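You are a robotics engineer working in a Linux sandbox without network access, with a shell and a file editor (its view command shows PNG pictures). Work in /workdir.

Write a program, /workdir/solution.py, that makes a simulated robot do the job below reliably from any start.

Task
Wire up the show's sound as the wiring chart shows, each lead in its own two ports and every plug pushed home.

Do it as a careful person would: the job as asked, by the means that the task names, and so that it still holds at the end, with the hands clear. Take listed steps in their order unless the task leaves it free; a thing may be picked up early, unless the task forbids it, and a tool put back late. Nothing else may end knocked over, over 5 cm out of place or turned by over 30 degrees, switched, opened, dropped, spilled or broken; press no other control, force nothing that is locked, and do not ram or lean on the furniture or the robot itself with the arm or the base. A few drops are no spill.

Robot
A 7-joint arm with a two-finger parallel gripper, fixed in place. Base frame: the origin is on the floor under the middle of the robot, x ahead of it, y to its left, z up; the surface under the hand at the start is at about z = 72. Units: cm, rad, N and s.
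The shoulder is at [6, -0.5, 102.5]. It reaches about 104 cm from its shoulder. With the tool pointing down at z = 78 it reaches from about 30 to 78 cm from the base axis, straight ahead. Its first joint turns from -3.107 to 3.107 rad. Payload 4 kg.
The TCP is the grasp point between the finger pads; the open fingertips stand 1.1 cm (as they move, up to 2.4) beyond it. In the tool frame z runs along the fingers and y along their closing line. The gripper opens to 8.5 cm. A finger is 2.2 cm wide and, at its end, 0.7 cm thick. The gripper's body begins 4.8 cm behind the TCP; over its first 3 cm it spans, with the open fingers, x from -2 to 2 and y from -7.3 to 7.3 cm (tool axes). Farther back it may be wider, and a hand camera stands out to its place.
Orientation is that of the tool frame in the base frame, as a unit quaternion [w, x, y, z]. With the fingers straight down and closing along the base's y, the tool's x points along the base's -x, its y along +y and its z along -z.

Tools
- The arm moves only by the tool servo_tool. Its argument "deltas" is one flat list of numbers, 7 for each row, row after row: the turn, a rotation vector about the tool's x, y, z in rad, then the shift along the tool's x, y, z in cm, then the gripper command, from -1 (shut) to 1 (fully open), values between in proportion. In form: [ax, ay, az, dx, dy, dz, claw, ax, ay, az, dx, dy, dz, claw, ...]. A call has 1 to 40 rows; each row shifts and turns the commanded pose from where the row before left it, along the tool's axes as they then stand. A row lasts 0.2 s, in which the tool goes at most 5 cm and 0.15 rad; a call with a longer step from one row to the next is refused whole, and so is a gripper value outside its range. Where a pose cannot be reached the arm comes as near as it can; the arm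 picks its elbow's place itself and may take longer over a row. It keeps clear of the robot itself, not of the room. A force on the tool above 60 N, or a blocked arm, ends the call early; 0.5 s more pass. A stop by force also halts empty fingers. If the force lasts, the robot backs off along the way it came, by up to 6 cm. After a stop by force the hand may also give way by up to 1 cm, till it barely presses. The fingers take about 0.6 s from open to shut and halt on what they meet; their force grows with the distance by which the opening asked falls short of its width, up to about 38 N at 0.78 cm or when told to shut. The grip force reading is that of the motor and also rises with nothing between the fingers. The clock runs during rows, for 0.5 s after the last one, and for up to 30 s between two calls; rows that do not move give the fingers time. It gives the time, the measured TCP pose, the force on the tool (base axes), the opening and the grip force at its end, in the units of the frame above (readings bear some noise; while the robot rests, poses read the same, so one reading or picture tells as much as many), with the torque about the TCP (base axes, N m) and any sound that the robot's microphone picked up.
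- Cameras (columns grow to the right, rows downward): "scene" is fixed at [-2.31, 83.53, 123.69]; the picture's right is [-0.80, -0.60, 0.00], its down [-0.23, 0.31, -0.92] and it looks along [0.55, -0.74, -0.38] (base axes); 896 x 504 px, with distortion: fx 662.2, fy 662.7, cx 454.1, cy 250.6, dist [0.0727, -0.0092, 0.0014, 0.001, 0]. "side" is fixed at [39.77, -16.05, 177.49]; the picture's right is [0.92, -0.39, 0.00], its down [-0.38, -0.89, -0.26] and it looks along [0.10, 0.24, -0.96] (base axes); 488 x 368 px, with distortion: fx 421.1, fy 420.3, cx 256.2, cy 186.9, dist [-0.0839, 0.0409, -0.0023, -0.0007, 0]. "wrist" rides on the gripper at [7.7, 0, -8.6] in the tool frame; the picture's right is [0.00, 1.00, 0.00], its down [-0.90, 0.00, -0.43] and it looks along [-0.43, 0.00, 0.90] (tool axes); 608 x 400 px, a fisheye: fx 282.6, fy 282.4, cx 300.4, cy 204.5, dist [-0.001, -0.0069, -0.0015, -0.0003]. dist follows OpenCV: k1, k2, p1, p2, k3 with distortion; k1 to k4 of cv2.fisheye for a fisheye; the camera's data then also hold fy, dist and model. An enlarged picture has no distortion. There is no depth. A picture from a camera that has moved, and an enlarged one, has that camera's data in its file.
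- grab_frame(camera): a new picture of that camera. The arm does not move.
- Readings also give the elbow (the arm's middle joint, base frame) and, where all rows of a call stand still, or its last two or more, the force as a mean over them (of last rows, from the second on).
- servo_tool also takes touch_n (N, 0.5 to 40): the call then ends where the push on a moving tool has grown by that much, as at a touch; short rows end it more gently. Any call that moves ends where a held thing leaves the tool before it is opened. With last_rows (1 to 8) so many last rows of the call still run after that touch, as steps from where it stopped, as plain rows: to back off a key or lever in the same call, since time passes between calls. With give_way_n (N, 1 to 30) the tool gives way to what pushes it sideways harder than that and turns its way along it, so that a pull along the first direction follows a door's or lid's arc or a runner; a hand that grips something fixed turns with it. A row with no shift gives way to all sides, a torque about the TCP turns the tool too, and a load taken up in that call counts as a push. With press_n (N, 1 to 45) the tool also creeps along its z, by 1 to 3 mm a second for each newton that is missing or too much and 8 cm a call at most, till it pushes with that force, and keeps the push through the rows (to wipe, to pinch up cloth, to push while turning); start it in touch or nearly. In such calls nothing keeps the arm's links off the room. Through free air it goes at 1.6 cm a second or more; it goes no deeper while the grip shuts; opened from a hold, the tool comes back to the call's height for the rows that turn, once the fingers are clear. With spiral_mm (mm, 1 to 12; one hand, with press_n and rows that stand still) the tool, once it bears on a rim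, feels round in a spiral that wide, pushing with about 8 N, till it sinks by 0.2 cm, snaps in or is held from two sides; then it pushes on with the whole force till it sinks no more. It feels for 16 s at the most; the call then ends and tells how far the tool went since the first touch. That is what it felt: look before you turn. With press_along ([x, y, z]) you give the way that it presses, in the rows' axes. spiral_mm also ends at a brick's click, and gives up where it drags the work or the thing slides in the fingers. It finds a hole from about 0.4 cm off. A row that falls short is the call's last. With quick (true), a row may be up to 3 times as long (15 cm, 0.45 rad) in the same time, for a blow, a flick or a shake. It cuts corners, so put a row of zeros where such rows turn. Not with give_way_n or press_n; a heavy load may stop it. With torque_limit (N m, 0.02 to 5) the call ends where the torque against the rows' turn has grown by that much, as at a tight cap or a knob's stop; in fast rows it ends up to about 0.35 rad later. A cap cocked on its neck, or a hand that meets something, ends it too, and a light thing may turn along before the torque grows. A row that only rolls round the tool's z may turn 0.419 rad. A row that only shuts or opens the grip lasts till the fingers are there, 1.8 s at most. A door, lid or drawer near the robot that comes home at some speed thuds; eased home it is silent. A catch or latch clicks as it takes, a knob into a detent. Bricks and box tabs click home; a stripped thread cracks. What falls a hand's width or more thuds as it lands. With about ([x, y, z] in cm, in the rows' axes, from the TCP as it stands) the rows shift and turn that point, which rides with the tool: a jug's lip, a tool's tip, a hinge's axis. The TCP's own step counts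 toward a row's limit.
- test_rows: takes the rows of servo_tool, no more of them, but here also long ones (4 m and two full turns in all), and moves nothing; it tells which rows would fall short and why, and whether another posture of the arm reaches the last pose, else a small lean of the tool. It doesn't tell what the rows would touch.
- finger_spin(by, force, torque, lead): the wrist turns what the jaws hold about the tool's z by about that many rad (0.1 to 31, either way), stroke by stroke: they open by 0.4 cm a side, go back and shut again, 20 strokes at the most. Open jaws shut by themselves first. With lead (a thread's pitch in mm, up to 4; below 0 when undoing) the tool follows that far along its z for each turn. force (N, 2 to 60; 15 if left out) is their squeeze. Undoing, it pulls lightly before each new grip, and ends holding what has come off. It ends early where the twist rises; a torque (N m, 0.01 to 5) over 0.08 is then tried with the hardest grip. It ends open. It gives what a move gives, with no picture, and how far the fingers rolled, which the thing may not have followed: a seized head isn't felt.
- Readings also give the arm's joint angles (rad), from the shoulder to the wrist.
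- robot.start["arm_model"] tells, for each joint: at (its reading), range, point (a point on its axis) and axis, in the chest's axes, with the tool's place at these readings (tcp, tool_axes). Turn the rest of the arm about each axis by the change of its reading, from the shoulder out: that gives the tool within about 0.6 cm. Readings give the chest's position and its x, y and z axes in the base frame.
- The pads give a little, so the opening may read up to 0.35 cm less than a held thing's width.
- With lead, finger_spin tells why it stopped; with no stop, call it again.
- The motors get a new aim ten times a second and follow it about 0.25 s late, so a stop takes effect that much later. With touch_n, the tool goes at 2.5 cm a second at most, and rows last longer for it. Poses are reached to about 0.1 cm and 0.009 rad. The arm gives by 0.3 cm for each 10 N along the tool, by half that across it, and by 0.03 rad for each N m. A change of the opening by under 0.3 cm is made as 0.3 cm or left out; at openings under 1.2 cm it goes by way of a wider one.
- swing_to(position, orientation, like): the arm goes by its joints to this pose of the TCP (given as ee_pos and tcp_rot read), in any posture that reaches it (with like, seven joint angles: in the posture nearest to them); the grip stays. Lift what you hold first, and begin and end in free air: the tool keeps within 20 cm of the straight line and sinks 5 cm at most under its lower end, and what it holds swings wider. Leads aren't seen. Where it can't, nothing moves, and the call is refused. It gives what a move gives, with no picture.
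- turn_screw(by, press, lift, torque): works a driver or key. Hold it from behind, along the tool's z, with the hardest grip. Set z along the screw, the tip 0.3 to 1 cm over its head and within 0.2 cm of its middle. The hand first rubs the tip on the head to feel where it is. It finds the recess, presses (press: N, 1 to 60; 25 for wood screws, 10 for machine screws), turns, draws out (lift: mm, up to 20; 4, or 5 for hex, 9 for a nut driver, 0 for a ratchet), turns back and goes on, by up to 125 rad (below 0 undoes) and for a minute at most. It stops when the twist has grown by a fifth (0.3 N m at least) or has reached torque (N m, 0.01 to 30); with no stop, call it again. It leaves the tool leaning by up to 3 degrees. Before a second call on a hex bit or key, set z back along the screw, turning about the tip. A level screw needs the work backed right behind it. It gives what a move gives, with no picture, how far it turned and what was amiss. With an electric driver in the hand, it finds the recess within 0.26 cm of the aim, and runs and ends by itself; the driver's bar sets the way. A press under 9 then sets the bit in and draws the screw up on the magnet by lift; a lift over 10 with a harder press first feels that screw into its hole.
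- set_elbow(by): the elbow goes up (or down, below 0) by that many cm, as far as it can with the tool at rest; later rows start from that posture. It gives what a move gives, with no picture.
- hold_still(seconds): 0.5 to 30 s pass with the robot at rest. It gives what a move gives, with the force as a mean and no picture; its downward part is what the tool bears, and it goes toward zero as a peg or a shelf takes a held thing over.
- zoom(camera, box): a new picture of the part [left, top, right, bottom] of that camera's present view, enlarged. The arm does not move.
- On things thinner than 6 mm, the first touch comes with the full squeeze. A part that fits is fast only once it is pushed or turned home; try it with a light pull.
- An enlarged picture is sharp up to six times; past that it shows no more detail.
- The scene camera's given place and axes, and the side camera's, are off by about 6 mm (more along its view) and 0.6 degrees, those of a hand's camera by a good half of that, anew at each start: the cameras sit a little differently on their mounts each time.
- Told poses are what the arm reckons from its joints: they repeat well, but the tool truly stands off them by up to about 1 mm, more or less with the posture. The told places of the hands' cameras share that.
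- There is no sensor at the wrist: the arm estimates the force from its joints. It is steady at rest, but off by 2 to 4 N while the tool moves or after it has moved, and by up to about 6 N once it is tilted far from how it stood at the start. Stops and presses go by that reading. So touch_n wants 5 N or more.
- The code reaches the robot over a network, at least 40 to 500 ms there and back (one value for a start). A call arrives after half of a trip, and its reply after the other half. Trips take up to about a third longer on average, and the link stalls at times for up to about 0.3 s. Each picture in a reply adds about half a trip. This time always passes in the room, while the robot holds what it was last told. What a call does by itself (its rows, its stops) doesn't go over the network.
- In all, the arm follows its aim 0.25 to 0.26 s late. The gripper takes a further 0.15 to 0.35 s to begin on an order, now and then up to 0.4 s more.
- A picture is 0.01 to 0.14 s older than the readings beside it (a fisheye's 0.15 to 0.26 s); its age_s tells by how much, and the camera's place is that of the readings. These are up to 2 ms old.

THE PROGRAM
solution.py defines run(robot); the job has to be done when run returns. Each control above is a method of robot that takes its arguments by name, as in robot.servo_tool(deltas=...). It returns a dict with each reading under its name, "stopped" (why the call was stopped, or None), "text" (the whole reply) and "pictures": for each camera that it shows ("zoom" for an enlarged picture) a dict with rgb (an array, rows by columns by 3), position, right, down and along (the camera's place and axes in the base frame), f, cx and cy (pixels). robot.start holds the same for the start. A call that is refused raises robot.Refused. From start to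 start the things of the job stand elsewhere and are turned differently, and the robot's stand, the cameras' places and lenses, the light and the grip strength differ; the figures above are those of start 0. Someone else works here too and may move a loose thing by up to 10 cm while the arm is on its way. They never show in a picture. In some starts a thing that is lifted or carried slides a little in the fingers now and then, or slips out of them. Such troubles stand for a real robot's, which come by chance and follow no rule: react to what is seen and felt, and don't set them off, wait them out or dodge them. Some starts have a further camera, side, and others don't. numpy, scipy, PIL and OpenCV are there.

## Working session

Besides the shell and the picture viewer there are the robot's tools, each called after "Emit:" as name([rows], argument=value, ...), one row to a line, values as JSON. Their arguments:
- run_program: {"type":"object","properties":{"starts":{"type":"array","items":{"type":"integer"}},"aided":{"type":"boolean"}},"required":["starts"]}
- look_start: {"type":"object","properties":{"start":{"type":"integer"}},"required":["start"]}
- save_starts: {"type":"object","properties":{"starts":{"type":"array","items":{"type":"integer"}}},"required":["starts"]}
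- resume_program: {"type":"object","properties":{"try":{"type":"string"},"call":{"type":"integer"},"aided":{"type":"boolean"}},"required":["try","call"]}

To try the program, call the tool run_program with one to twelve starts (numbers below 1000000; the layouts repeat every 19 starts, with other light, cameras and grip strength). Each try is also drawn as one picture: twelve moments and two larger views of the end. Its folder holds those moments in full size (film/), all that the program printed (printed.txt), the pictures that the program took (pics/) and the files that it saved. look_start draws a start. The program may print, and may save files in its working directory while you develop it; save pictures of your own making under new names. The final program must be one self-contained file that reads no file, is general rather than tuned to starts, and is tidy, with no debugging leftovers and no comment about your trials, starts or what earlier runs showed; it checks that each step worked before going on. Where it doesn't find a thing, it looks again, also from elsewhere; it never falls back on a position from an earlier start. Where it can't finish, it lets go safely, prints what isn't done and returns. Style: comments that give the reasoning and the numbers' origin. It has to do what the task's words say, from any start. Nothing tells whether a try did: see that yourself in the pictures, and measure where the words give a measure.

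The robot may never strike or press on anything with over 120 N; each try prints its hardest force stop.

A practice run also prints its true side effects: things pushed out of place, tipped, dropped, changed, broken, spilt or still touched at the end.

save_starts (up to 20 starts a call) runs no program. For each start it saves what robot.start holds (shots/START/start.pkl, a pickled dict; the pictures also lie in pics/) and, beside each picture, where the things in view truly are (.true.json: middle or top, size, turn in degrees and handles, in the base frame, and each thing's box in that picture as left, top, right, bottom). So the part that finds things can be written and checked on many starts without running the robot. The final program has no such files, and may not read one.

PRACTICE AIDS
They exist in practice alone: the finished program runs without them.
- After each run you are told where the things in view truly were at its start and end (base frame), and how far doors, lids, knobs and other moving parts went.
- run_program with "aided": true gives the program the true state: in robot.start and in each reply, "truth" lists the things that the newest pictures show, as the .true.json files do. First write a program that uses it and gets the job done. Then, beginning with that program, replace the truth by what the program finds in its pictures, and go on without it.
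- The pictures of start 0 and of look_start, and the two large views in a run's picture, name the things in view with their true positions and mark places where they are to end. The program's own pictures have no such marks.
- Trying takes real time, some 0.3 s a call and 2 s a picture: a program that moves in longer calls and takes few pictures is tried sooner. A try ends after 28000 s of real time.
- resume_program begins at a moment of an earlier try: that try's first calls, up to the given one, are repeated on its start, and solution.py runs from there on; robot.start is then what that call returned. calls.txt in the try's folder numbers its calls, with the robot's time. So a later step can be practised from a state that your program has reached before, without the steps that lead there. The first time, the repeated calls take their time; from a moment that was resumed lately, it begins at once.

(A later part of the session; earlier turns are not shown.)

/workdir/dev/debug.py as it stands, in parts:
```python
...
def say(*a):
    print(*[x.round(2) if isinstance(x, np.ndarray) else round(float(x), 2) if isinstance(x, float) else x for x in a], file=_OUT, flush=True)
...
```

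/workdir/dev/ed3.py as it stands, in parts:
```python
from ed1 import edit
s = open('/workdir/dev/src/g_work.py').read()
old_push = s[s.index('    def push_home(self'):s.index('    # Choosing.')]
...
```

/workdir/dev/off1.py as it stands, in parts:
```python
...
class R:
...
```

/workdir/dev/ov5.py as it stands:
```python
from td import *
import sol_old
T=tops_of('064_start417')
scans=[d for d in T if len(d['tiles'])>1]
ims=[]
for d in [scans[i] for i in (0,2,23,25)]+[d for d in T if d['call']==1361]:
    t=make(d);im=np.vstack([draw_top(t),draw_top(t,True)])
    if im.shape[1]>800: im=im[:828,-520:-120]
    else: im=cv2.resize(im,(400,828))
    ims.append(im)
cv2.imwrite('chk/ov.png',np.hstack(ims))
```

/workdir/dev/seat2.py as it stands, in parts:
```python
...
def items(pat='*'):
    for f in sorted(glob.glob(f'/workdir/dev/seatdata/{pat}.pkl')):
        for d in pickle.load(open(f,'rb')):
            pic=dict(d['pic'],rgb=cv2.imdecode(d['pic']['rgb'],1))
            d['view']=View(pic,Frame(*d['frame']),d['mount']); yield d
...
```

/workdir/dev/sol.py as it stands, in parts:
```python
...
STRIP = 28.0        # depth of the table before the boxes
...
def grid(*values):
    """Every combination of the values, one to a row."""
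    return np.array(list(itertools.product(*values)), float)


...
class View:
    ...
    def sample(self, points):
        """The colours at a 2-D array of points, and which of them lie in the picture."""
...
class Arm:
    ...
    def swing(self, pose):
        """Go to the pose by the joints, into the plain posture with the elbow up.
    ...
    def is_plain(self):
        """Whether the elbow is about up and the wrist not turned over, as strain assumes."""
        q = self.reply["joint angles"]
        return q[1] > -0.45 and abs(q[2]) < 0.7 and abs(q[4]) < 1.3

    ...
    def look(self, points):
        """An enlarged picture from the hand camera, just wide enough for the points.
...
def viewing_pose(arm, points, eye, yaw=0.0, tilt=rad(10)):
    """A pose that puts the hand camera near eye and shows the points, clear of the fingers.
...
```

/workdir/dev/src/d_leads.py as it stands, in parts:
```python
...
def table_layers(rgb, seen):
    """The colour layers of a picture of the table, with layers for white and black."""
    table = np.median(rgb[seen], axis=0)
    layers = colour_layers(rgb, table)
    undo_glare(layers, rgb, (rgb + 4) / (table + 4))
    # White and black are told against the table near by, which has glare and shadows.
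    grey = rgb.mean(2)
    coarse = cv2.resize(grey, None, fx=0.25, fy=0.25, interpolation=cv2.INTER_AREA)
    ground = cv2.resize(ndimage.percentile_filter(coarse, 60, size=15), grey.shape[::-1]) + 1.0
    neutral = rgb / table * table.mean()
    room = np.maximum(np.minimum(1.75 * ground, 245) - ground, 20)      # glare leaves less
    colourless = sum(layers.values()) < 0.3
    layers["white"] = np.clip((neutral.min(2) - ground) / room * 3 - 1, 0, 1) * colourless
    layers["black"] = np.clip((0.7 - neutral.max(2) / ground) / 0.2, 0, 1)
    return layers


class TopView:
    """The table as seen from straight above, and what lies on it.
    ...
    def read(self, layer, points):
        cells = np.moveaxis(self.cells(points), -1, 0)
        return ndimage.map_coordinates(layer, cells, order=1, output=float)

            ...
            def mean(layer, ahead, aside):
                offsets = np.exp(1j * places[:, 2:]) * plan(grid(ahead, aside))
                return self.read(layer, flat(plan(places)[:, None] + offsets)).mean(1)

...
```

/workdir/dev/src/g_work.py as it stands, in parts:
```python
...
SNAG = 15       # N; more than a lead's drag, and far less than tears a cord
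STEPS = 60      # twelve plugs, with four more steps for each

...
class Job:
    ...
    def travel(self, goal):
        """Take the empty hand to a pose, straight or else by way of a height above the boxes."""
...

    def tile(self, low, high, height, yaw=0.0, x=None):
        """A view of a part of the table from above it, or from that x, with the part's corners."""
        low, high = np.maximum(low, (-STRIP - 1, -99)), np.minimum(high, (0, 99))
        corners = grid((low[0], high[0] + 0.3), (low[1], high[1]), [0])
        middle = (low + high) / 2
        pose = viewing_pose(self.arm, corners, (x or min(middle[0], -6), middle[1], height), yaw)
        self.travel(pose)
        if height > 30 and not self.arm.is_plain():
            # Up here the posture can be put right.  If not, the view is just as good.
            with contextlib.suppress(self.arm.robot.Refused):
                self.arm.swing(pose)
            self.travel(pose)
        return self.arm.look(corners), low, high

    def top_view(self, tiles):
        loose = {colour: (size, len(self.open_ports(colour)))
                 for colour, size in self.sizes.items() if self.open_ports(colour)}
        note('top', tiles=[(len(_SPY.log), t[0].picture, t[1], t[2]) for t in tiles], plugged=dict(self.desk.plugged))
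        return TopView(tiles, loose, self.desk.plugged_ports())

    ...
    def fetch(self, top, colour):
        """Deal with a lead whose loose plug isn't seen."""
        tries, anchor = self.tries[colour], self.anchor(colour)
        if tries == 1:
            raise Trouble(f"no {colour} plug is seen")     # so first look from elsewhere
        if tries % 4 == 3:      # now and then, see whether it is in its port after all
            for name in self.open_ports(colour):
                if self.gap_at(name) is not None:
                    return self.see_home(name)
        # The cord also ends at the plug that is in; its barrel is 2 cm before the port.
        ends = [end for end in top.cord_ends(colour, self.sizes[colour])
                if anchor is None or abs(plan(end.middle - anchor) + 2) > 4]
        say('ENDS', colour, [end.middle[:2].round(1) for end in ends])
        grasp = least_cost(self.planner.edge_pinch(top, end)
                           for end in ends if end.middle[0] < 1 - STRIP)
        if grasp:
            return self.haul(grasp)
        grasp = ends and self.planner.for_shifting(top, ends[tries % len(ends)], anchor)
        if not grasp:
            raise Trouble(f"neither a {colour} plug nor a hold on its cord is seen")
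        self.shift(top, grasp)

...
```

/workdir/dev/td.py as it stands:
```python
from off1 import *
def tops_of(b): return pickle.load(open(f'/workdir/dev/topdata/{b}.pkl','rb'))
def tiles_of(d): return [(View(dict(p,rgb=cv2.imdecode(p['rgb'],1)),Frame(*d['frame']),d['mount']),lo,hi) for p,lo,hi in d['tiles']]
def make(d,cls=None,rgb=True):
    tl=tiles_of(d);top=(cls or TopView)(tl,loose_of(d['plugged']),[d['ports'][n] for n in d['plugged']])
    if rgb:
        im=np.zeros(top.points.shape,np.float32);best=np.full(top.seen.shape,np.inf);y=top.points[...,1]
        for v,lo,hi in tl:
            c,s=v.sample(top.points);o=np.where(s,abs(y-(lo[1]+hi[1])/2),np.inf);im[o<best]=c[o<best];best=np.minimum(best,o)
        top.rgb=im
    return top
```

View /workdir/dev/chk/ov.png

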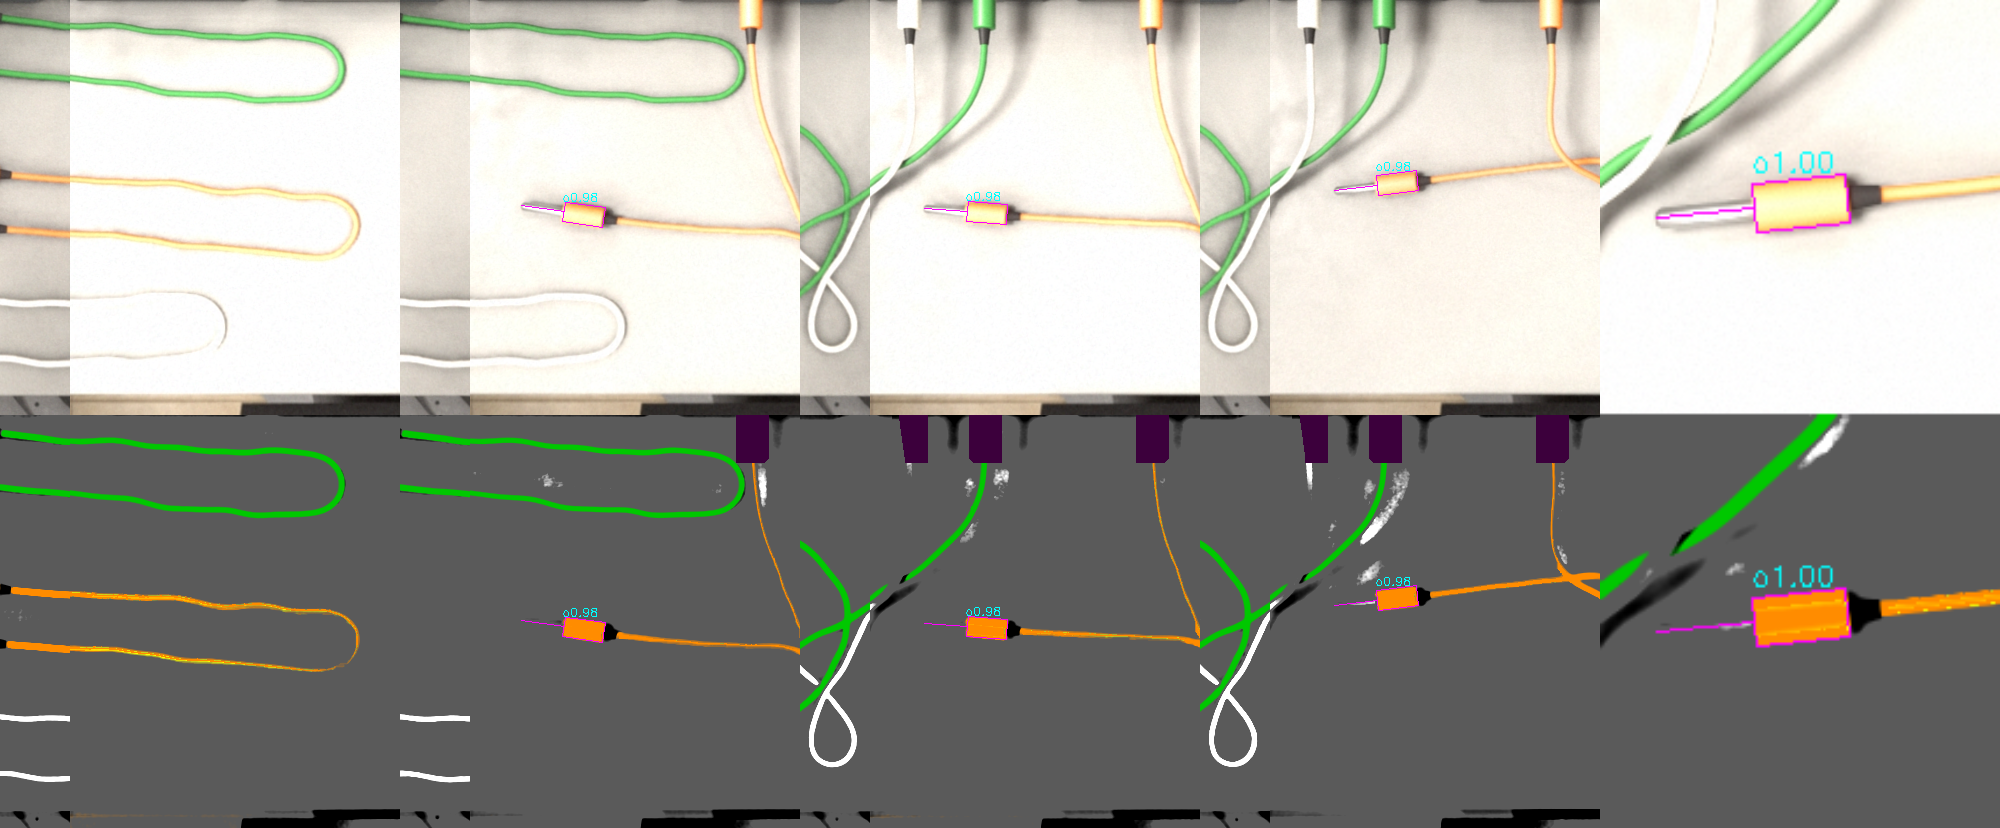

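```bash
cd /workdir/dev; python3 - <<'E'
p='src/d_leads.py';s=open(p).read()
old=s[s.index("    grey = rgb.mean(2)\n    coarse"):s.index("    return layers\n\n\nclass TopView")]
new='''    coarse = cv2.resize(rgb, None, fx=0.25, fy=0.25, interpolation=cv2.INTER_AREA)
    coarse = ndimage.percentile_filter(coarse, 60, size=(15, 15, 1))
    ground = cv2.resize(coarse, rgb.shape[1::-1]) + 1
    room = np.maximum(np.minimum(1.75 * ground, 245) - ground, 20)      # glare leaves less
    excess = (rgb - ground) / room
    # White is brighter in every channel, but a saturated channel can't show by how much.
    excess = np.where(rgb > 248, excess.max(2, keepdims=True), excess).min(2)
    layers["white"] = np.clip(3 * excess - 1, 0, 1) * (sum(layers.values()) < 0.3)
    layers["black"] = np.clip((0.7 - (rgb / ground).max(2)) / 0.2, 0, 1)
'''
open(p,'w').write(s.replace(old,new))
E
cat src/*.py > sol.py; python3 ov5.py; cat > reg.py <<'E'
from td import *
import os,importlib
M=importlib.import_module(sys.argv[1]);R={}
for f in sorted(os.listdir('topdata')):
    T=tops_of(f[:-4])
    scans=[d for d in T if len(d['tiles'])>1][:26];close=[d for d in T if len(d['tiles'])==1]
    for d in scans+close:
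        t=make(d,M.TopView,False)
        R[f[:-4],d['call']]=(len(d['tiles']),[(p.colour,p.middle,p.yaw,p.score) for p in t.plugs],{c:l.sum()*0.07**2 for c,l in t.layers.items()})
pickle.dump(R,open(f'reg_{sys.argv[1]}.pkl','wb'))
E
(OMP_NUM_THREADS=1 python3 reg.py sol_old > reg_old.log 2>&1 &) ; (OMP_NUM_THREADS=1 python3 reg.py sol > reg_new.log 2>&1 &) ; sleep 1
```

```text
(no output)
```

View /workdir/dev/chk/ov.png

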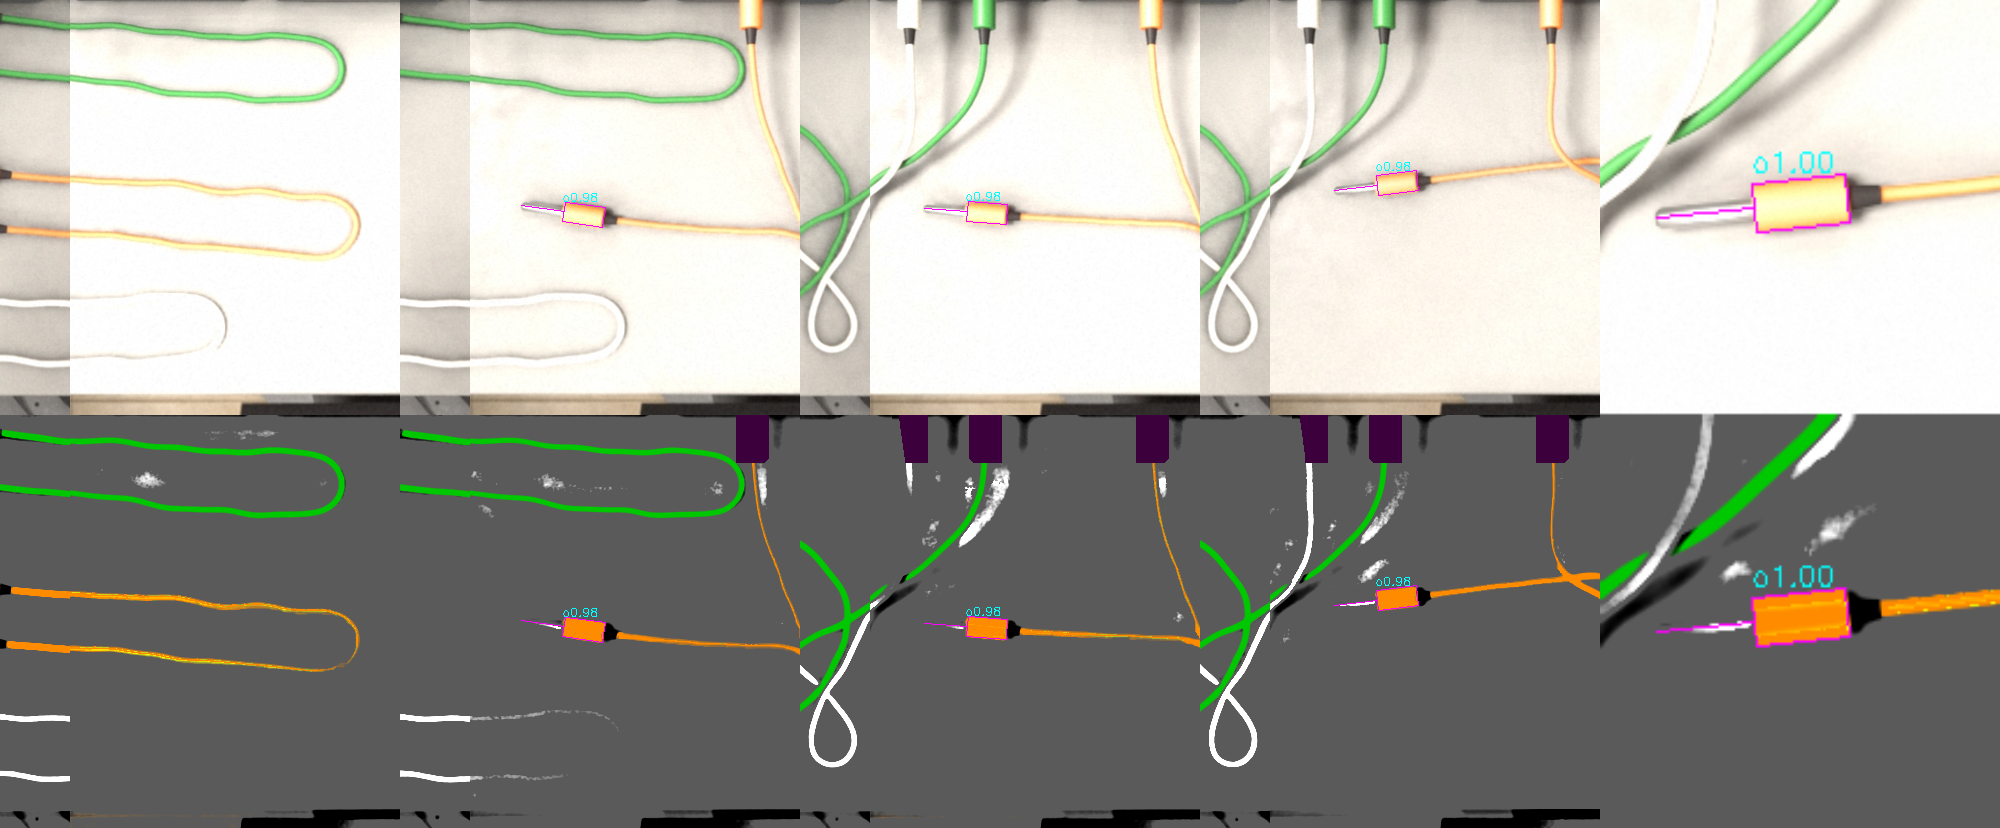

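```bash
cd /workdir/dev; ls -la reg_*; pgrep -af reg.py; cat reg_old.log reg_new.log; sed -n 18,58p src/d_leads.py
```

```text
-rw-r--r-- 1 agent agent 0 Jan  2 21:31 reg_new.log
-rw-r--r-- 1 agent agent 0 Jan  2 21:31 reg_old.log


def undo_glare(layers, rgb, shades):
    """Mend the colour layers where there is glare; shades are rgb with the table as 1."""
    # Once its red is saturated, orange turns yellow.  In true yellow the green is then
    # saturated too, or exceeds the blue by over 0.6; in orange it does by 0.2 to 0.55.
    orange = (rgb[..., 0] > 248) & (rgb[..., 1] < 245) & (shades[..., 1] - shades[..., 2] < 0.58)
    layers["orange"] += layers["yellow"] * orange
    layers["yellow"] *= ~orange
    # Along a barrel a stripe of up to 1 cm, or 15 cells, loses most of its colour.  It is
    # brighter than the table or saturated, still tinted, and has colour on both sides.  The
    # white lead, where it is saturated, seems tinted only against the table.
    tint = np.minimum(*[1 - image.min(2) / image.max(2) for image in (shades, rgb + 4)])
    bright = (shades.max(2) > 1.08) | (rgb.max(2) > 248)
    washed = bright * np.clip((tint - 0.08) / 0.06, 0, 1)
    for layer in layers.values():
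        between = cv2.morphologyEx(np.minimum(3 * layer, 1), cv2.MORPH_CLOSE, np.ones((15, 15)))
        layer += np.clip(washed * between - sum(layers.values()), 0, 1)


def table_layers(rgb, seen):
    """The colour layers of a picture of the table, with layers for white and black."""
    table = np.median(rgb[seen], axis=0)
    layers = colour_layers(rgb, table)
    undo_glare(layers, rgb, (rgb + 4) / (table + 4))
    # White and black are told against the table near by, which has glare and shadows.
    coarse = cv2.resize(rgb, None, fx=0.25, fy=0.25, interpolation=cv2.INTER_AREA)
    coarse = ndimage.percentile_filter(coarse, 60, size=(15, 15, 1))
    ground = cv2.resize(coarse, rgb.shape[1::-1]) + 1
    room = np.maximum(np.minimum(1.75 * ground, 245) - ground, 20)      # glare leaves less
    excess = (rgb - ground) / room
    # White is brighter in every channel, but a saturated channel can't show by how much.
    excess = np.where(rgb > 248, excess.max(2, keepdims=True), excess).min(2)
    layers["white"] = np.clip(3 * excess - 1, 0, 1) * (sum(layers.values()) < 0.3)
    layers["black"] = np.clip((0.7 - (rgb / ground).max(2)) / 0.2, 0, 1)
    return layers


class TopView:
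    """The table as seen from straight above, and what lies on it.
```

```bash
cd /workdir/dev; python3 - <<'E'
p='src/g_work.py';s=open(p).read()
old=s[s.index("    def tile(self"):s.index("    def top_view(self")]
new='''    def view_from(self, eye, yaw, points):
        """Take the camera to about that place, and look at the points."""
        pose = viewing_pose(self.arm, points, eye, yaw)
        self.travel(pose)
        if eye[2] > 30 and not self.arm.is_plain():
            # Up here the posture can be put right.  If not, the view is just as good.
            with contextlib.suppress(self.arm.robot.Refused):
                self.arm.swing(pose)
            self.travel(pose)
        return self.arm.look(points)

    def tile(self, low, high, height, yaw=0.0, x=None):
        """A view of a part of the table from above it, or from that x, with the part's corners.

        Glare changes with the camera's place.  Where there is too much, the part is also seen
        from either side, though not from beyond the row of ports, and the dimmest view is kept.
        """
        low, high = np.maximum(low, (-STRIP - 1, -99)), np.minimum(high, (0, 99))
        corners = grid((low[0], high[0] + 0.3), (low[1], high[1]), [0])
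        spots = grid(*np.linspace(low, high, 20).T, [0])[None]
        middle, views, glare = (low + high) / 2, [], []
        for y in (middle[1], *np.clip(middle[1] + np.array([0.5, -0.5]) * height, -36, 36)):
            views.append(self.view_from((x or min(middle[0], -6), y, height), yaw, corners))
            glare.append(np.percentile(views[-1].sample(spots)[0].min(2), 80))
            if glare[-1] < GLARE:
                break
        say('GLARE', middle, np.array(glare).round())
        return views[np.argmin(glare)], low, high

'''
s=s.replace(old,new)
s=s.replace('''STEPS = 60      # twelve''','''GLARE = 235     # of 255; on a table that is brighter in every channel, white doesn't stand out
STEPS = 60      # twelve''')
s=s.replace('neither a {colour} plug nor','neither the {colour} plug nor')
open(p,'w').write(s)
E
sleep 420; ls -la reg_*; pgrep -af reg.py
```

```text
-rw-r--r-- 1 agent agent      0 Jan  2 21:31 reg_new.log
-rw-r--r-- 1 agent agent      0 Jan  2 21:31 reg_old.log
-rw-r--r-- 1 agent agent 851987 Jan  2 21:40 reg_sol_old.pkl
```

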